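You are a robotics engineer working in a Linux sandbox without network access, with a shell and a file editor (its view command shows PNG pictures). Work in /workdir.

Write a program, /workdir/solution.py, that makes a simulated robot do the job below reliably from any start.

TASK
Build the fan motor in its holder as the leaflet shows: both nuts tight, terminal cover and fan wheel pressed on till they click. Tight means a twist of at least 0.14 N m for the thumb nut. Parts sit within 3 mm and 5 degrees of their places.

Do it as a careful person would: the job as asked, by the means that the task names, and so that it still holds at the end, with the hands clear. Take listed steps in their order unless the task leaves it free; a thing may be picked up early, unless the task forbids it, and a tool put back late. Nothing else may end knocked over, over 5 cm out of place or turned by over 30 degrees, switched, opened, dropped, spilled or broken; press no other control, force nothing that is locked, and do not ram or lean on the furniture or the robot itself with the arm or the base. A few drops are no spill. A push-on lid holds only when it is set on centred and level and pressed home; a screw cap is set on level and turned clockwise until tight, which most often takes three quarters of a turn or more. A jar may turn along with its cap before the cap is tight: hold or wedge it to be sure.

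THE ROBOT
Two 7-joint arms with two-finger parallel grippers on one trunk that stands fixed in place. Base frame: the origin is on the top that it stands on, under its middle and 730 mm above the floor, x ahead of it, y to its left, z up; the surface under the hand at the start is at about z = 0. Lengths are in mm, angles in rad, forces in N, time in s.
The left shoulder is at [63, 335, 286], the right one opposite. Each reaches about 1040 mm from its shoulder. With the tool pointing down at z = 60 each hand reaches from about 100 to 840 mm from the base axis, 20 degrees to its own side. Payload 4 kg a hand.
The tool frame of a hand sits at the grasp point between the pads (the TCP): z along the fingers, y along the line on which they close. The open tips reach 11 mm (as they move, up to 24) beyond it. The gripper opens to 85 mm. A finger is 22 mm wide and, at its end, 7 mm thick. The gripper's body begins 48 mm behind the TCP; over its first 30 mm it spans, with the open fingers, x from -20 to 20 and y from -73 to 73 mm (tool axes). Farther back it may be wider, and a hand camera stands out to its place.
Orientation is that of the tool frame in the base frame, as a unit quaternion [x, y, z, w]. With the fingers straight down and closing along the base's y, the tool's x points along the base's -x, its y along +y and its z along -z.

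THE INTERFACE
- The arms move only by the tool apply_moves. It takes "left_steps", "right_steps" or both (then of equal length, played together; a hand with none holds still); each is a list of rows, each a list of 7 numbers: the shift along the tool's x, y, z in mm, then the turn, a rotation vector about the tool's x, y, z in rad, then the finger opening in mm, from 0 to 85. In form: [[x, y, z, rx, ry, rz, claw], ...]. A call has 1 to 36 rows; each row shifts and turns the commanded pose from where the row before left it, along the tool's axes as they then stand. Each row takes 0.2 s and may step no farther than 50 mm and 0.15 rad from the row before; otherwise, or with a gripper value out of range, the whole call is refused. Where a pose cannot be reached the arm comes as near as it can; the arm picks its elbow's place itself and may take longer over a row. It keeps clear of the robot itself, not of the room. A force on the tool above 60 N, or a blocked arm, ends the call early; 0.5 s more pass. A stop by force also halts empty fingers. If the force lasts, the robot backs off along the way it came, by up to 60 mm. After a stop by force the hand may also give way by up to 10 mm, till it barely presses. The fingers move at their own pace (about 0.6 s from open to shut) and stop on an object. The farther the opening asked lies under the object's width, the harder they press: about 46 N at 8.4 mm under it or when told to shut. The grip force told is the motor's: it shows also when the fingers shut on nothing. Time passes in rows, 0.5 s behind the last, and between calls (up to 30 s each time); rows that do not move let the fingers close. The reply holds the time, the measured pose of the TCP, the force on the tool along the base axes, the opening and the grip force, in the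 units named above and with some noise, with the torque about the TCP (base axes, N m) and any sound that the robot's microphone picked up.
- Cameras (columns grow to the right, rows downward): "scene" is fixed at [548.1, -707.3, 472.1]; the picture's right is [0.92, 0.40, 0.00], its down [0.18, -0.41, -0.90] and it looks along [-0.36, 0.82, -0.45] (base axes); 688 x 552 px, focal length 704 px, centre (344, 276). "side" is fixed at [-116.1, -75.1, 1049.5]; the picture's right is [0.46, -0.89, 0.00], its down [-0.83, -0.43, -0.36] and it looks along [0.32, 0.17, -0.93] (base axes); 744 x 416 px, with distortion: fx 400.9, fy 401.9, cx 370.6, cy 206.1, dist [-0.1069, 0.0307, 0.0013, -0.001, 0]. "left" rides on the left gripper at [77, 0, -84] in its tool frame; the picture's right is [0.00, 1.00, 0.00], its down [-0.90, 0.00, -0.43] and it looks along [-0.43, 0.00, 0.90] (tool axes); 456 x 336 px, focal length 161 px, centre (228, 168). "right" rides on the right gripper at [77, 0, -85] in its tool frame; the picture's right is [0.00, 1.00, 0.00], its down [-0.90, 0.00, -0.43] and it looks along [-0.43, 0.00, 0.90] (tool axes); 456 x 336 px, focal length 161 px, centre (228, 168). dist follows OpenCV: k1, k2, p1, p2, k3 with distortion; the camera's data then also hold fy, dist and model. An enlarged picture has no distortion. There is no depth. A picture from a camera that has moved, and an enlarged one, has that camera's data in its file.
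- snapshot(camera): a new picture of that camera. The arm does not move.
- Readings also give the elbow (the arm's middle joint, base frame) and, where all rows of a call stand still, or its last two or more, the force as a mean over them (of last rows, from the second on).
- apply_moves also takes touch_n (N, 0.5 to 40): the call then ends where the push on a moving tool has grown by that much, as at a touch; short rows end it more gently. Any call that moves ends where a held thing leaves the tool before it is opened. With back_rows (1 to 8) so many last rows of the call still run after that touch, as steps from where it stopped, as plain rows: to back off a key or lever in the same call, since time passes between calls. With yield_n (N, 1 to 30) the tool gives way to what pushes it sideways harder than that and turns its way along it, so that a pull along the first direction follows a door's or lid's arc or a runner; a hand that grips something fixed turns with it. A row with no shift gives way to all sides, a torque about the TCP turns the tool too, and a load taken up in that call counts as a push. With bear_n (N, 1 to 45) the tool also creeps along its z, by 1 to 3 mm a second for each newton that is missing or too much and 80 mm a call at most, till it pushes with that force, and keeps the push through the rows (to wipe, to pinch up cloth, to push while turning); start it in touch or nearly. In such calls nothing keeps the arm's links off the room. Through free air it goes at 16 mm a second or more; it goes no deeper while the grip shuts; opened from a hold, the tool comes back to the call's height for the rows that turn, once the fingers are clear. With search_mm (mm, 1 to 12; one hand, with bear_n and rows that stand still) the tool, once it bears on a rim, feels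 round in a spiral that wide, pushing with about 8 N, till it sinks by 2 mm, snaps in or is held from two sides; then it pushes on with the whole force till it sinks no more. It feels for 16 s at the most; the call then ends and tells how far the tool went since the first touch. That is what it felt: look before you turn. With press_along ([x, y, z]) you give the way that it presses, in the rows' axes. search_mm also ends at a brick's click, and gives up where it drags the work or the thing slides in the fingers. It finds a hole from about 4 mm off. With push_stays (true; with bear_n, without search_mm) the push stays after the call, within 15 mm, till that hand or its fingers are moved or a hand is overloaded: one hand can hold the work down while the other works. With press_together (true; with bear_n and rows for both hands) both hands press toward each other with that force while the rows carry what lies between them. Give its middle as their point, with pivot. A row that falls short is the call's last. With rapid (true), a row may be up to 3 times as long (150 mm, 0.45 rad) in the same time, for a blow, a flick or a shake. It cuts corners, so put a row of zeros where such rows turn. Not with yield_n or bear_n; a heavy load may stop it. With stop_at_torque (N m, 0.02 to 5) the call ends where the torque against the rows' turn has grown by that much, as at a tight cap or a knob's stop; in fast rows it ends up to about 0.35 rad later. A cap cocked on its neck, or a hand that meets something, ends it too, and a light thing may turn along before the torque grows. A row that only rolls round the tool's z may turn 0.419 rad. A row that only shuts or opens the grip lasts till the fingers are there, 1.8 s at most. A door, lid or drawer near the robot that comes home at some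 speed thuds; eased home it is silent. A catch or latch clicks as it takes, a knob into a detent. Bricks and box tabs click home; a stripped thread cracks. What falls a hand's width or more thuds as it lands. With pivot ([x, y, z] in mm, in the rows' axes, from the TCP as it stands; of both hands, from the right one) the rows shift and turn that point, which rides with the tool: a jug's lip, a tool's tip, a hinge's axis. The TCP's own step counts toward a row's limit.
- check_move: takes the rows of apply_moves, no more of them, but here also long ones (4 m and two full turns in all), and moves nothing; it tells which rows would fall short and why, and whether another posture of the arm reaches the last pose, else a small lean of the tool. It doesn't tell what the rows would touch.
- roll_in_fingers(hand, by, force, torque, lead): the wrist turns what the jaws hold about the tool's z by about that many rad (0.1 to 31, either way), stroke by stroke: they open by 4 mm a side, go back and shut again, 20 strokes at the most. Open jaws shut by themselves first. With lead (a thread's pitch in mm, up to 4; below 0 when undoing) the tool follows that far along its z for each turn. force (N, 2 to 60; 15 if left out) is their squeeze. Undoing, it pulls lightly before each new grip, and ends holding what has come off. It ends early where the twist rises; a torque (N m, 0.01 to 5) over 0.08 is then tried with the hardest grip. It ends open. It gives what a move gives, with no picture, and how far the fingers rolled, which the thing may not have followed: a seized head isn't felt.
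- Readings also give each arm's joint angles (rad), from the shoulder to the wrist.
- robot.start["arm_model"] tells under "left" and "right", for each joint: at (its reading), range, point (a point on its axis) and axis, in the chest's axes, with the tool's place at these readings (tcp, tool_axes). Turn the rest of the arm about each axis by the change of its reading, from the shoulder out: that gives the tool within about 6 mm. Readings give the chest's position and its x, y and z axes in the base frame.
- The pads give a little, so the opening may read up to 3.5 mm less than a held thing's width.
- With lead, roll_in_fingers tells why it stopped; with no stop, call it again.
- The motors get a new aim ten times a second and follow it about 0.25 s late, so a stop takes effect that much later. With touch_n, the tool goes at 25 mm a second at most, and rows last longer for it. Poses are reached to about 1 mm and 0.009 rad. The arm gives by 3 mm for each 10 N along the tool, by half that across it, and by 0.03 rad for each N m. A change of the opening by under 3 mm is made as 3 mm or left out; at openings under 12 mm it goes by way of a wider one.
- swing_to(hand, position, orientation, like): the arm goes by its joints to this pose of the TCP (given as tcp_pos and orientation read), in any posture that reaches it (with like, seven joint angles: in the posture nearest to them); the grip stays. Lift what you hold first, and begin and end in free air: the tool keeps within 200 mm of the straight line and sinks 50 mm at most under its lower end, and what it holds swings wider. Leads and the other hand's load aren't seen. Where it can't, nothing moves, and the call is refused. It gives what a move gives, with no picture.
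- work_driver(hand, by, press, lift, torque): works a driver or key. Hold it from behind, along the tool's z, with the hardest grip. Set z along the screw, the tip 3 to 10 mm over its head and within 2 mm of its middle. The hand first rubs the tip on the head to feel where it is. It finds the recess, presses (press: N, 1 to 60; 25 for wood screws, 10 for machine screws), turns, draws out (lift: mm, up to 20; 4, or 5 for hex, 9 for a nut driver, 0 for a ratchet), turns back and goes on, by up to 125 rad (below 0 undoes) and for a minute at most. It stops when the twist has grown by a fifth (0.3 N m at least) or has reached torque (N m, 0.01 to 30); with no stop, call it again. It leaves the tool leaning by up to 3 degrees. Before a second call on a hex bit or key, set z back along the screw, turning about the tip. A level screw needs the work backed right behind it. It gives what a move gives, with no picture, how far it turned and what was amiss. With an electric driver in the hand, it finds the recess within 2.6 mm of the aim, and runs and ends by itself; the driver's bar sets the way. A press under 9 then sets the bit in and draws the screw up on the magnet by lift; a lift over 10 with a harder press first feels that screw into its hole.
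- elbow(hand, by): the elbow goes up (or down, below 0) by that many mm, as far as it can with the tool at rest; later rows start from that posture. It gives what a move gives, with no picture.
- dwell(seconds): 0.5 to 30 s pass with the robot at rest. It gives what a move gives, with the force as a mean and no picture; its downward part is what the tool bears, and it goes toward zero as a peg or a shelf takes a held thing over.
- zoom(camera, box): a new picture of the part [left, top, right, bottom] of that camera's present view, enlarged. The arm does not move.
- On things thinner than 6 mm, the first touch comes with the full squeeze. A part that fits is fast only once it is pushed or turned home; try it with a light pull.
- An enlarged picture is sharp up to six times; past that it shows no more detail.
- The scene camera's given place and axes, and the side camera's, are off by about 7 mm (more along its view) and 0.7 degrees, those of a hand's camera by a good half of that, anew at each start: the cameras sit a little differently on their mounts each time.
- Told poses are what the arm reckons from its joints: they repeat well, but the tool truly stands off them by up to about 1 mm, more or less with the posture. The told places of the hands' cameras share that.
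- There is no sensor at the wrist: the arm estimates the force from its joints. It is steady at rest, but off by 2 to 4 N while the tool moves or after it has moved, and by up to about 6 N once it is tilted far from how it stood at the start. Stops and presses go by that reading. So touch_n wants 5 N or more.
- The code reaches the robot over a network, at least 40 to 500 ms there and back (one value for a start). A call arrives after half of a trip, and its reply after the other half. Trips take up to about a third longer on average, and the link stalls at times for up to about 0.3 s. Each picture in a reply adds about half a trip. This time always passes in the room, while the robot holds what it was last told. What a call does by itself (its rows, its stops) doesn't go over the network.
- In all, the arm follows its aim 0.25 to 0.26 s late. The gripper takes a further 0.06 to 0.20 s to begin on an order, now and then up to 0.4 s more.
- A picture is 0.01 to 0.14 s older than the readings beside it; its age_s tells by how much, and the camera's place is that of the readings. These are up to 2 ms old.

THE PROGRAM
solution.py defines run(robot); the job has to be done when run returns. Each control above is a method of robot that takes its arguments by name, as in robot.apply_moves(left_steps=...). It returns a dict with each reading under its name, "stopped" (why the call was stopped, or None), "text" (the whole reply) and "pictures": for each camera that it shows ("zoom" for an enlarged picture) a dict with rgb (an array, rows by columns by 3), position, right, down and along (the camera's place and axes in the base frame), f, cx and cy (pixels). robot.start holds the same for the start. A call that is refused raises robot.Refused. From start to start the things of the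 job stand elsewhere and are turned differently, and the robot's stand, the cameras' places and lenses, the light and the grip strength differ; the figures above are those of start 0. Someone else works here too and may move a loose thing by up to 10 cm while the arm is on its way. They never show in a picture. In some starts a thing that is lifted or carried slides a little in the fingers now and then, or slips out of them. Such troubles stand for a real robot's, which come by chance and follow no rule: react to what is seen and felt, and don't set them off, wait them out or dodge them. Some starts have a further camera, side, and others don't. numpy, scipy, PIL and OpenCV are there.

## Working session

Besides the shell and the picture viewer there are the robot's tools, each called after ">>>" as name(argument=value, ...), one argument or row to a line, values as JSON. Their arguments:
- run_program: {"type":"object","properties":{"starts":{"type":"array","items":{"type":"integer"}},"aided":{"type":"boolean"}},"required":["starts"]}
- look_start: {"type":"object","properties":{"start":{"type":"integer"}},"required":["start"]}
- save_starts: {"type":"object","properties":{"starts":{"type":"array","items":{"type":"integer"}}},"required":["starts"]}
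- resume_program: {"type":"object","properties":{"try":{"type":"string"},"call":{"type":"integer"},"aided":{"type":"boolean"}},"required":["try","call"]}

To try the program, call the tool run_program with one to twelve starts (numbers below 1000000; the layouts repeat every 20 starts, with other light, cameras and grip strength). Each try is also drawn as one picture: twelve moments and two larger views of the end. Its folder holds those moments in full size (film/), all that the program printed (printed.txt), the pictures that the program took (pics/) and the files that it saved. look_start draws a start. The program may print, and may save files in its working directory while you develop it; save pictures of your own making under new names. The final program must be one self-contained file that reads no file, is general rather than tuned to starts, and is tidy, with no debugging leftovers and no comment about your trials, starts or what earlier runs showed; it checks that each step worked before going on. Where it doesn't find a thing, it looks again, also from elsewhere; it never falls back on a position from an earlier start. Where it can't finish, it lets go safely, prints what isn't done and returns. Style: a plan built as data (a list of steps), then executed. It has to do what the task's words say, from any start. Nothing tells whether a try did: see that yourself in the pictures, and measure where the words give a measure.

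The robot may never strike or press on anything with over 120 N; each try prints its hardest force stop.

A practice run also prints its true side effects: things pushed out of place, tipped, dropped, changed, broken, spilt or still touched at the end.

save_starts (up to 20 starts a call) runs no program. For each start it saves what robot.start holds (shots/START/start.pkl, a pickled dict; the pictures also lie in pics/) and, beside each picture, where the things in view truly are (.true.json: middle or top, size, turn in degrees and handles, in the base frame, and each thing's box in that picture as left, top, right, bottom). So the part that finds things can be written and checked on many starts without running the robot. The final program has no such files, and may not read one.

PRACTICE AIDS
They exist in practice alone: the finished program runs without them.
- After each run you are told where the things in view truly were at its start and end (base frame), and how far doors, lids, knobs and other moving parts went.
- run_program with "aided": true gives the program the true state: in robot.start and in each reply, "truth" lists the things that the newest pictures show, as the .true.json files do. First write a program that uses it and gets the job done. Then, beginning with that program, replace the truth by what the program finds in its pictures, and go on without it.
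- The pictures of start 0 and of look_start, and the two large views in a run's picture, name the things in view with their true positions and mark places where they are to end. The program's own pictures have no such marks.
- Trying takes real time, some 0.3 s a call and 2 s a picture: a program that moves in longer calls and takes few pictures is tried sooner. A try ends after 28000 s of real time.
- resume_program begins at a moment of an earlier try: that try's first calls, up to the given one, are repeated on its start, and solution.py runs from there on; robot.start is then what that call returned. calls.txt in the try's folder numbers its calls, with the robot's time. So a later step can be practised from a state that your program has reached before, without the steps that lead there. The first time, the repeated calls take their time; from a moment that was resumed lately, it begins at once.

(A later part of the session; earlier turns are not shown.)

>>> run_program(
  starts=[21,23,24,36,37,38,39,40,41,42,43,44],
  aided=true,
)

```text
start 21: the program ran to its end; ended at 1674 s after 617 calls; force stops 0; side effects: none; picture: runs/025_start21/film.png
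truly, at the start (base frame, mm): rubber bush middle [287.0, 262.0, 6.0], turned 75.0 degrees; blue spacer middle [283.0, -208.0, 10.0], turned -159.0 degrees; rubber bush middle [396.0, 481.0, 6.0], turned 52.0 degrees; blue spacer middle [93.0, 153.0, 10.0], turned -50.0 degrees; grey bearing bridge middle [457.0, 422.0, 7.0], turned -78.0 degrees; stator middle [154.0, 471.0, 15.0], turned 147.0 degrees; rotor middle [153.0, 337.0, 38.0], turned -134.0 degrees; orange thrust collar middle [324.0, 17.0, 4.0], turned -46.0 degrees; gold bearing strap middle [270.0, 309.0, 6.0], turned -179.0 degrees; thumb nut middle [239.0, 24.0, 10.0], turned 77.0 degrees; thumb nut middle [64.0, 61.0, 10.0], turned -22.0 degrees; terminal cover middle [148.0, 269.0, 7.0], turned -14.0 degrees; fan wheel middle [85.0, -179.0, 24.0], turned 129.0 degrees; fan bracket middle [304.0, 160.0, 49.0], turned -90.0 degrees; door hook carton middle [589.0, 660.0, 35.0], turned -78.0 degrees; roller carton middle [589.0, 510.0, 28.0], turned -97.0 degrees
truly, at the end (base frame, mm): rubber bush middle [290.0, 132.0, 20.0], turned 67.0 degrees; blue spacer middle [283.0, -208.0, 10.0], turned -159.0 degrees; rubber bush middle [290.0, 189.0, 20.0], turned 15.0 degrees; grey bearing bridge middle [302.0, -62.0, 9.0], turned 45.0 degrees; stator middle [154.0, 471.0, 15.0], turned 147.0 degrees; rotor middle [153.0, 337.0, 38.0], turned -134.0 degrees; orange thrust collar middle [324.0, 17.0, 4.0], turned -46.0 degrees; gold bearing strap middle [270.0, 309.0, 6.0], turned -179.0 degrees; thumb nut middle [239.0, 24.0, 10.0], turned 77.0 degrees; thumb nut middle [64.0, 61.0, 10.0], turned -22.0 degrees; terminal cover middle [148.0, 269.0, 7.0], turned -14.0 degrees; fan wheel middle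 [85.0, -179.0, 24.0], turned 129.0 degrees; leaflet middle [578.0, -480.0, 133.0], turned -90.0 degrees
[78] slide on bush: INJECTED drop at 9 mm
[190] slide on bush: INJECTED drop at 31 mm
[319] slide on bridge: INJECTED drop at 12 mm
[395] HUNT MISSED bridge [268. 150.  23.]
[440] slide on bridge: the bridge is not where it was seen
[538] HUNT MISSED bridge [268. 150.  23.]
[615] slide on bridge: the bridge is not where it was seen
[615] slide on bridge failed 3 times. Not done: slide on bridge, slide on stator, slide on rotor, slide on spacer, slide on spacer, slide on collar, slide on strap, slide on nut, screw tight nut, slide on nut

start 23: the program ran to its end; ended at 1299 s after 518 calls; force stops 0; side effects: none; picture: runs/025_start23/film.png
truly, at the start (base frame, mm): rubber bush middle [388.0, 167.0, 6.0], turned 176.0 degrees; blue spacer middle [206.0, -308.0, 10.0], turned 133.0 degrees; rubber bush middle [314.0, 197.0, 6.0], turned 117.0 degrees; blue spacer middle [213.0, 30.0, 10.0], turned -80.0 degrees; grey bearing bridge middle [163.0, 36.0, 7.0], turned -75.0 degrees; stator middle [191.0, 369.0, 15.0], turned 61.0 degrees; rotor middle [230.0, 184.0, 38.0], turned -152.0 degrees; orange thrust collar middle [468.0, -179.0, 4.0], turned -93.0 degrees; gold bearing strap middle [197.0, -205.0, 6.0], turned 166.0 degrees; thumb nut middle [108.0, -206.0, 10.0], turned 49.0 degrees; thumb nut middle [358.0, -343.0, 10.0], turned -27.0 degrees; terminal cover middle [278.0, -103.0, 7.0], turned -157.0 degrees; fan wheel middle [373.0, -191.0, 24.0], turned -175.0 degrees; leaflet middle [613.0, 57.0, 133.0], turned -90.0 degrees; fuse carton middle [639.0, -310.0, 18.0], turned -84.0 degrees; blue microswitch middle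 [418.0, -425.0, 6.0], turned -82.0 degrees
truly, at the end (base frame, mm): rubber bush middle [338.0, 37.0, 20.0], turned 107.0 degrees; blue spacer middle [206.0, -308.0, 10.0], turned 133.0 degrees; rubber bush middle [338.0, -19.0, 20.0], turned 100.0 degrees; blue spacer middle [213.0, 30.0, 10.0], turned -80.0 degrees; grey bearing bridge middle [338.0, 9.0, 33.0], turned -90.0 degrees; stator middle [357.0, 9.0, 55.0], turned -90.0 degrees; rotor middle [331.0, 13.0, 67.0], turned -22.0 degrees; orange thrust collar middle [468.0, -179.0, 4.0], turned -93.0 degrees; gold bearing strap middle [197.0, -205.0, 6.0], turned 166.0 degrees; thumb nut middle [108.0, -206.0, 10.0], turned 49.0 degrees; thumb nut middle [358.0, -343.0, 10.0], turned -27.0 degrees; terminal cover middle [278.0, -103.0, 7.0], turned -157.0 degrees; fan wheel middle [373.0, -191.0, 24.0], turned -175.0 degrees; fan bracket middle [353.0, 9.0, 49.0], turned -90.0 degrees; leaflet middle [613.0, 57.0, 133.0], turned -90.0 degrees
[124] slide on bridge: INJECTED drop at 19 mm
[257] slide on stator: INJECTED drop at 36 mm
[388] slide on rotor: INJECTED drop at 15 mm
[499] HUNT MISSED rotor [331.  13.  67.]

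start 24: the program ran to its end; ended at 1625 s after 607 calls; force stops 0; side effects: none; picture: runs/025_start24/film.png
truly, at the start (base frame, mm): rubber bush middle [320.0, -17.0, 6.0], turned -149.0 degrees; blue spacer middle [249.0, 325.0, 10.0], turned -165.0 degrees; rubber bush middle [285.0, 303.0, 6.0], turned -173.0 degrees; blue spacer middle [179.0, -182.0, 10.0], turned -147.0 degrees; grey bearing bridge middle [172.0, 302.0, 7.0], turned -81.0 degrees; stator middle [445.0, 264.0, 15.0], turned -158.0 degrees; rotor middle [402.0, 446.0, 38.0], turned -132.0 degrees; orange thrust collar middle [269.0, -22.0, 4.0], turned 48.0 degrees; gold bearing strap middle [203.0, 121.0, 6.0], turned -20.0 degrees; thumb nut middle [234.0, 176.0, 10.0], turned 8.0 degrees; thumb nut middle [147.0, -67.0, 10.0], turned -154.0 degrees; terminal cover middle [206.0, -84.0, 7.0], turned -98.0 degrees; fan wheel middle [396.0, -197.0, 24.0], turned -76.0 degrees; fan bracket middle [354.0, 110.0, 49.0], turned -90.0 degrees; leaflet middle [640.0, 63.0, 133.0], turned -90.0 degrees; blue microswitch middle [418.0, -325.0, 6.0], turned -82.0 degrees
truly, at the end (base frame, mm): rubber bush middle [339.0, 138.0, 20.0], turned -104.0 degrees; blue spacer middle [249.0, 325.0, 10.0], turned -165.0 degrees; rubber bush middle [339.0, 81.0, 20.0], turned 101.0 degrees; blue spacer middle [179.0, -182.0, 10.0], turned -147.0 degrees; grey bearing bridge middle [339.0, 110.0, 33.0], turned -90.0 degrees; stator middle [357.0, 109.0, 55.0], turned -89.0 degrees; rotor middle [329.0, 12.0, 38.0], turned 127.0 degrees; orange thrust collar middle [269.0, -22.0, 4.0], turned 48.0 degrees; gold bearing strap middle [203.0, 121.0, 6.0], turned -20.0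 degrees; thumb nut middle [234.0, 176.0, 10.0], turned 8.0 degrees; thumb nut middle [147.0, -67.0, 10.0], turned -154.0 degrees; terminal cover middle [206.0, -84.0, 7.0], turned -98.0 degrees; fan wheel middle [396.0, -197.0, 24.0], turned -76.0 degrees
[150] slide on stator: INJECTED drop at 39 mm
[276] slide on rotor: stopped (left hand): the held thing left the tool; the commanded pose is now the measured one
[369] slide on rotor: the rotor is not where it was seen
[486] HUNT MISSED rotor [ 285. -111.   12.]
[606] slide on rotor: stopped (right hand): the held thing left the tool; the commanded pose is now the measured one
[606] slide on rotor failed 3 times. Not done: slide on rotor, slide on spacer, slide on spacer, slide on collar, slide on strap, slide on nut, screw tight nut, slide on nut, screw tight nut, slide on cover,

start 36: the program ran to its end; ended at 2027 s after 734 calls; force stops 0; side effects: none; picture: runs/025_start36/film.png
truly, at the start (base frame, mm): rubber bush middle [232.0, -110.0, 6.0], turned -85.0 degrees; blue spacer middle [196.0, -301.0, 10.0], turned -87.0 degrees; rubber bush middle [170.0, -87.0, 6.0], turned -149.0 degrees; blue spacer middle [85.0, -44.0, 10.0], turned -81.0 degrees; grey bearing bridge middle [188.0, 29.0, 7.0], turned -97.0 degrees; stator middle [397.0, 220.0, 15.0], turned 32.0 degrees; rotor middle [215.0, 319.0, 38.0], turned -15.0 degrees; orange thrust collar middle [143.0, -136.0, 4.0], turned 43.0 degrees; gold bearing strap middle [409.0, -113.0, 6.0], turned 120.0 degrees; thumb nut middle [397.0, 106.0, 10.0], turned -61.0 degrees; thumb nut middle [276.0, -179.0, 10.0], turned -116.0 degrees; terminal cover middle [150.0, -357.0, 7.0], turned -76.0 degrees; fan wheel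 middle [322.0, -299.0, 24.0], turned 158.0 degrees; leaflet middle [622.0, 62.0, 133.0], turned -92.0 degrees; roller carton middle [589.0, 360.0, 28.0], turned -97.0 degrees; fan bracket middle [304.0, 10.0, 49.0], turned -90.0 degrees
truly, at the end (base frame, mm): 
[263] slide on collar: the fingers missed the collar
[570] slide on fan: INJECTED drop at 24 mm
[660] slide on fan: the fan does not go on
[732] slide on fan: the fan is not where it was seen
[732] slide on fan failed 3 times. Not done: slide on fan, press home fan, check motor

start 37: the program ran to its end; ended at 1329 s after 613 calls; force stops 0; side effects: none; picture: runs/025_start37/film.png
truly, at the start (base frame, mm): rubber bush middle [383.0, 187.0, 6.0], turned -137.0 degrees; blue spacer middle [107.0, -208.0, 10.0], turned 54.0 degrees; rubber bush middle [121.0, 146.0, 6.0], turned 165.0 degrees; blue spacer middle [227.0, -2.0, 10.0], turned -27.0 degrees; grey bearing bridge middle [206.0, 305.0, 7.0], turned -71.0 degrees; stator middle [294.0, 147.0, 15.0], turned -151.0 degrees; rotor middle [319.0, 341.0, 38.0], turned 2.0 degrees; orange thrust collar middle [153.0, 106.0, 4.0], turned -167.0 degrees; gold bearing strap middle [427.0, -139.0, 6.0], turned 168.0 degrees; thumb nut middle [162.0, -52.0, 10.0], turned -85.0 degrees; thumb nut middle [234.0, -100.0, 10.0], turned 171.0 degrees; terminal cover middle [343.0, -160.0, 7.0], turned -65.0 degrees; fan wheel middle [376.0, -283.0, 24.0], turned -108.0 degrees; roller carton middle [639.0, 360.0, 28.0], turned -97.0 degrees; leaflet middle [645.0, 17.0, 133.0], turned -88.0 degrees; fan bracket middle [354.0, 10.0, 49.0], turned -90.0 degrees
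truly, at the end (base frame, mm): rubber bush middle [338.0, 38.0, 20.0], turned -163.0 degrees; blue spacer middle [339.0, -18.0, 63.0], turned 159.0 degrees; rubber bush middle [339.0, -18.0, 20.0], turned -90.0 degrees; blue spacer middle [338.0, 38.0, 63.0], turned -13.0 degrees; grey bearing bridge middle [338.0, 10.0, 33.0], turned 90.0 degrees; stator middle [357.0, 10.0, 55.0], turned -90.0 degrees; rotor middle [338.0, 10.0, 62.0], turned -52.0 degrees; orange thrust collar middle [338.0, 10.0, 68.0], turned -34.0 degrees; gold bearing strap middle [338.0, 10.0, 78.0], turned -89.0 degrees; thumb nut middle [338.0, 38.0, 91.0], turned -86.0 degrees; thumb nut middle [339.0, -18.0, 96.0], turned 150.0 degrees; terminal cover middle [343.0, -160.0, 7.0], turned -65.0 degrees; fan wheel middle [242.0, 194.0, 24.0], turned -54.0 degrees
[297] screw tight nut: the nut does not show on its stud
[331] screw tight nut: the nut is not tight yet
[366] slide on nut: INJECTED drop at 17 mm
[424] slide on nut: the nut is not where it was seen
[612] slide on nut: the nut does not show at its seat
[612] slide on nut failed 3 times. Not done: slide on nut, screw tight nut, slide on cover, press home cover, slide on fan, press home fan, check motor

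start 38: the program ran to its end; ended at 1110 s after 518 calls; force stops 0; side effects: none; picture: runs/025_start38/film.png
truly, at the start (base frame, mm): rubber bush middle [385.0, 368.0, 6.0], turned 119.0 degrees; blue spacer middle [364.0, 14.0, 10.0], turned 117.0 degrees; rubber bush middle [450.0, 121.0, 6.0], turned -179.0 degrees; blue spacer middle [412.0, -112.0, 10.0], turned 150.0 degrees; grey bearing bridge middle [318.0, 323.0, 7.0], turned 23.0 degrees; stator middle [72.0, 123.0, 15.0], turned -131.0 degrees; rotor middle [172.0, 106.0, 38.0], turned 23.0 degrees; orange thrust collar middle [145.0, 242.0, 4.0], turned 164.0 degrees; gold bearing strap middle [424.0, 307.0, 6.0], turned 37.0 degrees; thumb nut middle [172.0, -20.0, 10.0], turned 37.0 degrees; thumb nut middle [241.0, 289.0, 10.0], turned -63.0 degrees; terminal cover middle [400.0, 29.0, 7.0], turned -60.0 degrees; fan wheel middle [66.0, -147.0, 24.0], turned -152.0 degrees; leaflet middle [602.0, 160.0, 133.0], turned -93.0 degrees; fan bracket middle [304.0, 160.0, 49.0], turned -90.0 degrees; blue microswitch middle [368.0, -275.0, 6.0], turned -82.0 degrees
truly, at the end (base frame, mm): rubber bush middle [289.0, 131.0, 20.0], turned 72.0 degrees; blue spacer middle [288.0, 206.0, 20.0], turned 110.0 degrees; rubber bush middle [290.0, 187.0, 20.0], turned -106.0 degrees; blue spacer middle [412.0, -112.0, 10.0], turned 150.0 degrees; grey bearing bridge middle [289.0, 159.0, 33.0], turned -90.0 degrees; stator middle [308.0, 160.0, 55.0], turned -90.0 degrees; rotor middle [289.0, 159.0, 62.0], turned -39.0 degrees; orange thrust collar middle [145.0, 242.0, 4.0], turned 164.0 degrees; gold bearing strap middle [424.0, 307.0, 6.0], turned 37.0 degrees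; thumb nut middle [172.0, -20.0, 10.0], turned 37.0 degrees; thumb nut middle [241.0, 289.0, 10.0], turned -63.0 degrees; terminal cover middle [400.0, 29.0, 7.0], turned -60.0 degrees; fan wheel middle [66.0, -147.0, 24.0], turned -152.0 degrees; leaflet middle [578.0, -480.0, 133.0], turned -90.0 degrees
[121] slide on bridge: stopped (left hand): the held thing left the tool; the commanded pose is now the measured one
[236] slide on rotor: INJECTED drop at 29 mm
[360] slide on spacer: INJECTED drop at 22 mm
[434] slide on spacer: the spacer is not where it was seen
[516] slide on spacer: the spacer is not where it was seen
[516] slide on spacer failed 3 times. Not done: slide on spacer, slide on spacer, slide on collar, slide on strap, slide on nut, screw tight nut, slide on nut, screw tight nut, slide on cover, press home cove

start 39: the program ran to its end; ended at 912 s after 422 calls; force stops 0; side effects: none; picture: runs/025_start39/film.png
truly, at the start (base frame, mm): rubber bush middle [178.0, -23.0, 6.0], turned -137.0 degrees; blue spacer middle [241.0, 169.0, 10.0], turned 61.0 degrees; rubber bush middle [230.0, 135.0, 6.0], turned 4.0 degrees; blue spacer middle [200.0, -73.0, 10.0], turned 7.0 degrees; grey bearing bridge middle [486.0, 388.0, 7.0], turned -7.0 degrees; stator middle [392.0, 210.0, 15.0], turned 53.0 degrees; rotor middle [496.0, 255.0, 38.0], turned -155.0 degrees; orange thrust collar middle [387.0, -72.0, 4.0], turned -103.0 degrees; gold bearing strap middle [375.0, -142.0, 6.0], turned 1.0 degrees; thumb nut middle [461.0, 68.0, 10.0], turned 70.0 degrees; thumb nut middle [130.0, -95.0, 10.0], turned 81.0 degrees; terminal cover middle [54.0, -110.0, 7.0], turned 122.0 degrees; fan wheel middle [337.0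, -267.0, 24.0], turned -93.0 degrees; leaflet middle [657.0, 111.0, 133.0], turned -86.0 degrees; fan bracket middle [354.0, 60.0, 49.0], turned -90.0 degrees; fuse carton middle [639.0, -260.0, 18.0], turned -84.0 degrees
truly, at the end (base frame, mm): rubber bush middle [339.0, 89.0, 20.0], turned -112.0 degrees; blue spacer middle [375.0, 13.0, 24.0], turned -160.0 degrees; rubber bush middle [339.0, 33.0, 20.0], turned 50.0 degrees; blue spacer middle [340.0, 89.0, 63.0], turned 28.0 degrees; grey bearing bridge middle [339.0, 61.0, 33.0], turned -90.0 degrees; stator middle [358.0, 60.0, 55.0], turned -90.0 degrees; rotor middle [339.0, 61.0, 62.0], turned -110.0 degrees; orange thrust collar middle [387.0, -72.0, 4.0], turned -103.0 degrees; gold bearing strap middle [375.0, -142.0, 6.0], turned 1.0 degrees; thumb nut middle [461.0, 68.0, 10.0], turned 70.0 degrees; thumb nut middle [130.0, -95.0, 10.0], turned 81.0 degrees; terminal cover middle [54.0, -110.0, 7.0], turned 122.0 degrees; fan wheel middle [337.0, -267.0, 24.0], turned -93.0 degrees
[191] slide on spacer: INJECTED drop at 45 mm
[302] slide on spacer: INJECTED drop at 38 mm
[357] slide on spacer: the spacer is not where it was seen
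[420] slide on spacer: the spacer is not where it was seen
[420] slide on spacer failed 3 times. Not done: slide on spacer, slide on collar, slide on strap, slide on nut, screw tight nut, slide on nut, screw tight nut, slide on cover, press home cover, slide on fan,

start 40: the program ran to its end; ended at 976 s after 401 calls; force stops 0; side effects: none; picture: runs/025_start40/film.png
truly, at the start (base frame, mm): rubber bush middle [235.0, 149.0, 6.0], turned 7.0 degrees; blue spacer middle [234.0, -96.0, 10.0], turned 74.0 degrees; rubber bush middle [235.0, 312.0, 6.0], turned 102.0 degrees; blue spacer middle [108.0, -1.0, 10.0], turned -92.0 degrees; grey bearing bridge middle [141.0, 420.0, 7.0], turned 37.0 degrees; stator middle [420.0, 255.0, 15.0], turned -15.0 degrees; rotor middle [404.0, 385.0, 38.0], turned -131.0 degrees; orange thrust collar middle [239.0, -195.0, 4.0], turned -152.0 degrees; gold bearing strap middle [107.0, -129.0, 6.0], turned 110.0 degrees; thumb nut middle [321.0, 276.0, 10.0], turned -123.0 degrees; thumb nut middle [425.0, -11.0, 10.0], turned 85.0 degrees; terminal cover middle [198.0, -199.0, 7.0], turned 158.0 degrees; fan wheel middle [458.0, -138.0, 24.0], turned 59.0 degrees; roller carton middle [639.0, 460.0, 28.0], turned -97.0 degrees; door hook carton middle [639.0, 610.0, 35.0], turned -78.0 degrees; fan bracket middle [354.0, 110.0, 49.0], turned -90.0 degrees
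truly, at the end (base frame, mm): rubber bush middle [339.0, 139.0, 20.0], turned 125.0 degrees; blue spacer middle [339.0, 139.0, 63.0], turned 104.0 degrees; rubber bush middle [339.0, 83.0, 20.0], turned 82.0 degrees; blue spacer middle [325.0, 109.0, 63.0], turned 42.0 degrees; grey bearing bridge middle [339.0, 111.0, 33.0], turned 90.0 degrees; stator middle [358.0, 110.0, 55.0], turned -90.0 degrees; rotor middle [339.0, 111.0, 62.0], turned 139.0 degrees; orange thrust collar middle [239.0, -195.0, 4.0], turned -152.0 degrees; gold bearing strap middle [107.0, -129.0, 6.0], turned 110.0 degrees; thumb nut middle [321.0, 276.0, 10.0], turned -123.0 degrees; thumb nut middle [425.0, -11.0, 10.0], turned 85.0 degrees; terminal cover middle [198.0, -199.0, 7.0], turned 158.0 degrees; fan wheel middle [458.0, -138.0, 24.0], turned 59.0 degrees
[285] slide on spacer: INJECTED drop at 31 mm
[339] slide on spacer: the spacer is not where it was seen
[399] slide on spacer: the spacer is not where it was seen
[399] slide on spacer failed 3 times. Not done: slide on spacer, slide on collar, slide on strap, slide on nut, screw tight nut, slide on nut, screw tight nut, slide on cover, press home cover, slide on fan,

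start 41: the program ran to its end; ended at 2311 s after 971 calls; force stops 0; side effects: fan nut1 is still touched; picture: runs/025_start41/film.png
truly, at the start (base frame, mm): rubber bush middle [287.0, 261.0, 6.0], turned 75.0 degrees; blue spacer middle [283.0, -209.0, 10.0], turned -159.0 degrees; rubber bush middle [397.0, 481.0, 6.0], turned 52.0 degrees; blue spacer middle [93.0, 153.0, 10.0], turned -50.0 degrees; grey bearing bridge middle [458.0, 422.0, 7.0], turned -78.0 degrees; stator middle [154.0, 471.0, 15.0], turned 147.0 degrees; rotor middle [153.0, 337.0, 38.0], turned -134.0 degrees; orange thrust collar middle [324.0, 17.0, 4.0], turned -46.0 degrees; gold bearing strap middle [270.0, 309.0, 6.0], turned -179.0 degrees; thumb nut middle [239.0, 23.0, 10.0], turned 77.0 degrees; thumb nut middle [64.0, 61.0, 10.0], turned -22.0 degrees; terminal cover middle [148.0, 269.0, 7.0], turned -14.0 degrees; fan wheel middle [85.0, -179.0, 24.0], turned 129.0 degrees; roller carton middle [589.0, 510.0, 28.0], turned -97.0 degrees; fan bracket middle [304.0, 160.0, 49.0], turned -90.0 degrees; leaflet middle [600.0, 232.0, 133.0], turned -90.0 degrees
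truly, at the end (base frame, mm): rubber bush middle [289.0, 131.0, 20.0], turned 69.0 degrees; blue spacer middle [289.0, 133.0, 63.0], turned -100.0 degrees; rubber bush middle [289.0, 188.0, 20.0], turned 68.0 degrees; blue spacer middle [290.0, 188.0, 63.0], turned -155.0 degrees; grey bearing bridge middle [289.0, 160.0, 33.0], turned -90.0 degrees; stator middle [308.0, 160.0, 55.0], turned -89.0 degrees; rotor middle [289.0, 160.0, 62.0], turned -162.0 degrees; orange thrust collar middle [289.0, 160.0, 68.0], turned 103.0 degrees; gold bearing strap middle [290.0, 160.0, 78.0], turned 90.0 degrees; thumb nut middle [289.0, 188.0, 91.0], turned 58.0 degrees; thumb nut middle [302.0, -81.0, 95.0], turned -66.0 degrees; terminal cover middle [148.0, 269.0, 7.0], turned -14.0 degrees; fan wheel middle [85.0, -179.0, 24.0], turned 129.0 degrees; yellow latch lever middle [304.0, -278.0, 7.0], turned -96.0 degrees; blue microswitch middle [368.0, -275.0, 6.0], turned -82.0 degrees; grey microswitch middle [228.0, -275.0, 6.0], turned -82.0 degrees
[276] slide on collar: INJECTED drop at 22 mm
[375] slide on collar: the fingers missed the collar
[507] slide on strap: INJECTED drop at 22 mm
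[709] slide on nut: INJECTED drop at 38 mm

start 42: the program ran to its end; ended at 2222 s after 851 calls; force stops 0; side effects: fan cover is still touched; picture: runs/025_start42/film.png
truly, at the start (base frame, mm): rubber bush middle [191.0, 164.0, 6.0], turned 39.0 degrees; blue spacer middle [277.0, -99.0, 10.0], turned -140.0 degrees; rubber bush middle [298.0, 255.0, 6.0], turned 124.0 degrees; blue spacer middle [318.0, -57.0, 10.0], turned 156.0 degrees; grey bearing bridge middle [311.0, 374.0, 7.0], turned 146.0 degrees; stator middle [434.0, 245.0, 15.0], turned -127.0 degrees; rotor middle [297.0, 211.0, 38.0], turned -168.0 degrees; orange thrust collar middle [208.0, -166.0, 4.0], turned 25.0 degrees; gold bearing strap middle [188.0, -285.0, 6.0], turned -34.0 degrees; thumb nut middle [259.0, 105.0, 10.0], turned -149.0 degrees; thumb nut middle [187.0, -33.0, 10.0], turned 25.0 degrees; terminal cover middle [504.0, -51.0, 7.0], turned -146.0 degrees; fan wheel middle [449.0, -232.0, 24.0], turned 57.0 degrees; fan bracket middle [354.0, 60.0, 49.0], turned -90.0 degrees; leaflet middle [654.0, 131.0, 133.0], turned -87.0 degrees; roller carton middle [639.0, 410.0, 28.0], turned -97.0 degrees
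truly, at the end (base frame, mm): rubber bush middle [339.0, 88.0, 20.0], turned 174.0 degrees; blue spacer middle [339.0, 32.0, 63.0], turned -117.0 degrees; rubber bush middle [339.0, 32.0, 20.0], turned 113.0 degrees; blue spacer middle [339.0, 88.0, 63.0], turned 171.0 degrees; grey bearing bridge middle [339.0, 60.0, 33.0], turned 91.0 degrees; stator middle [358.0, 61.0, 55.0], turned -89.0 degrees; rotor middle [339.0, 61.0, 62.0], turned 148.0 degrees; orange thrust collar middle [339.0, 61.0, 68.0], turned 58.0 degrees; gold bearing strap middle [339.0, 61.0, 78.0], turned 91.0 degrees; thumb nut middle [339.0, 88.0, 91.0], turned 92.0 degrees; thumb nut middle [339.0, 32.0, 91.0], turned 29.0 degrees; terminal cover middle [504.0, -51.0, 92.0], turned -148.0 degrees; fan wheel middle [449.0, -232.0, 24.0], turned 57.0 degrees; fan bracket middle [354.0, 60.0, 49.0], turned -89.0 degrees; leaflet middle [654.0, 131.0, 133.0], turned -87.0 degrees; fuse carton middle [639.0, -260.0, 18.0], turned -84.0 degrees
[141] slide on stator: the fingers do not get down beside the stator
[316] slide on strap: INJECTED drop at 21 mm
[407] slide on nut: INJECTED drop at 19 mm
[650] slide on nut: INJECTED drop at 28 mm

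start 43: the program ran to its end; ended at 2238 s after 967 calls; force stops 0; side effects: none; picture: runs/025_start43/film.png
truly, at the start (base frame, mm): rubber bush middle [388.0, 166.0, 6.0], turned 176.0 degrees; blue spacer middle [206.0, -308.0, 10.0], turned 133.0 degrees; rubber bush middle [314.0, 196.0, 6.0], turned 117.0 degrees; blue spacer middle [213.0, 30.0, 10.0], turned -80.0 degrees; grey bearing bridge middle [163.0, 36.0, 7.0], turned -75.0 degrees; stator middle [191.0, 369.0, 15.0], turned 61.0 degrees; rotor middle [230.0, 184.0, 38.0], turned -152.0 degrees; orange thrust collar middle [468.0, -179.0, 4.0], turned -93.0 degrees; gold bearing strap middle [197.0, -205.0, 6.0], turned 166.0 degrees; thumb nut middle [108.0, -206.0, 10.0], turned 49.0 degrees; thumb nut middle [358.0, -343.0, 10.0], turned -27.0 degrees; terminal cover middle [278.0, -103.0, 7.0], turned -157.0 degrees; fan wheel middle [373.0, -191.0, 24.0], turned -175.0 degrees; fan bracket middle [354.0, 10.0, 49.0], turned -90.0 degrees; leaflet middle [613.0, 57.0, 133.0], turned -91.0 degrees; fuse carton middle [639.0, -310.0, 18.0], turned -84.0 degrees
truly, at the end (base frame, mm): rubber bush middle [340.0, 38.0, 20.0], turned 113.0 degrees; blue spacer middle [339.0, 38.0, 63.0], turned 159.0 degrees; rubber bush middle [339.0, -17.0, 20.0], turned 104.0 degrees; blue spacer middle [339.0, -18.0, 63.0], turned 158.0 degrees; grey bearing bridge middle [339.0, 10.0, 33.0], turned -91.0 degrees; stator middle [358.0, 10.0, 55.0], turned -90.0 degrees; rotor middle [339.0, 10.0, 62.0], turned -152.0 degrees; orange thrust collar middle [339.0, 10.0, 68.0], turned -3.0 degrees; gold bearing strap middle [339.0, 10.0, 78.0], turned 89.0 degrees; thumb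 nut middle [339.0, -18.0, 91.0], turned -166.0 degrees; thumb nut middle [339.0, 38.0, 91.0], turned 125.0 degrees; terminal cover middle [359.0, 10.0, 61.0], turned -90.0 degrees; fan wheel middle [373.0, -191.0, 24.0], turned -175.0 degrees; fan bracket middle [354.0, 10.0, 49.0], turned -91.0 degrees; leaflet middle [613.0, 57.0, 133.0], turned -91.0 degrees
[144] slide on stator: stopped (right hand): the held thing left the tool; the commanded pose is now the measured one
[248] slide on spacer: stopped in row 3 (right hand): the held thing left the tool; the commanded pose is now the measured one
[474] slide on nut: INJECTED drop at 27 mm
[543] slide on nut: the nut is not where it was seen
[712] slide on nut: stopped in row 4 (left hand): the held thing left the tool; the commanded pose is now the measured one
[784] screw tight nut: the nut does not show on its stud
[837] slide on cover: INJECTED drop at 26 mm
[948] HUNT MISSED cover [359.  10.  61.]

start 44: the program ran to its end; ended at 2038 s after 801 calls; force stops 0; side effects: none; picture: runs/025_start44/film.png
truly, at the start (base frame, mm): rubber bush middle [320.0, -17.0, 6.0], turned -149.0 degrees; blue spacer middle [249.0, 325.0, 10.0], turned -165.0 degrees; rubber bush middle [284.0, 303.0, 6.0], turned -173.0 degrees; blue spacer middle [179.0, -182.0, 10.0], turned -147.0 degrees; grey bearing bridge middle [172.0, 302.0, 7.0], turned -81.0 degrees; stator middle [445.0, 264.0, 15.0], turned -158.0 degrees; rotor middle [402.0, 446.0, 38.0], turned -132.0 degrees; orange thrust collar middle [269.0, -22.0, 4.0], turned 48.0 degrees; gold bearing strap middle [203.0, 121.0, 6.0], turned -20.0 degrees; thumb nut middle [234.0, 176.0, 10.0], turned 8.0 degrees; thumb nut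 middle [147.0, -67.0, 10.0], turned -154.0 degrees; terminal cover middle [206.0, -84.0, 7.0], turned -98.0 degrees; fan wheel middle [396.0, -197.0, 24.0], turned -76.0 degrees; roller carton middle [639.0, 460.0, 28.0], turned -97.0 degrees; leaflet middle [640.0, 63.0, 133.0], turned -90.0 degrees; fan bracket middle [354.0, 110.0, 49.0], turned -90.0 degrees
truly, at the end (base frame, mm): rubber bush middle [340.0, 138.0, 20.0], turned -62.0 degrees; blue spacer middle [339.0, 83.0, 63.0], turned -29.0 degrees; rubber bush middle [339.0, 83.0, 20.0], turned 96.0 degrees; blue spacer middle [340.0, 139.0, 63.0], turned -103.0 degrees; grey bearing bridge middle [339.0, 111.0, 33.0], turned -90.0 degrees; stator middle [359.0, 111.0, 55.0], turned -90.0 degrees; rotor middle [339.0, 111.0, 62.0], turned 55.0 degrees; orange thrust collar middle [339.0, 111.0, 68.0], turned 10.0 degrees; gold bearing strap middle [339.0, 111.0, 78.0], turned -90.0 degrees; thumb nut middle [339.0, 82.0, 91.0], turned 35.0 degrees; thumb nut middle [339.0, 138.0, 91.0], turned -160.0 degrees; terminal cover middle [386.0, 111.0, 70.0], turned -90.0 degrees; fan wheel middle [399.0, 211.0, 24.0], turned 7.0 degrees
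[408] slide on cover: INJECTED drop at 21 mm
[545] slide on fan: INJECTED drop at 10 mm
[679] slide on fan: the fan is not where it was seen
[757] HUNT MISSED fan [399. 211.  24.]
[799] slide on fan: the fan is not where it was seen
[799] slide on fan failed 3 times. Not done: slide on fan, press home fan, check motor
```

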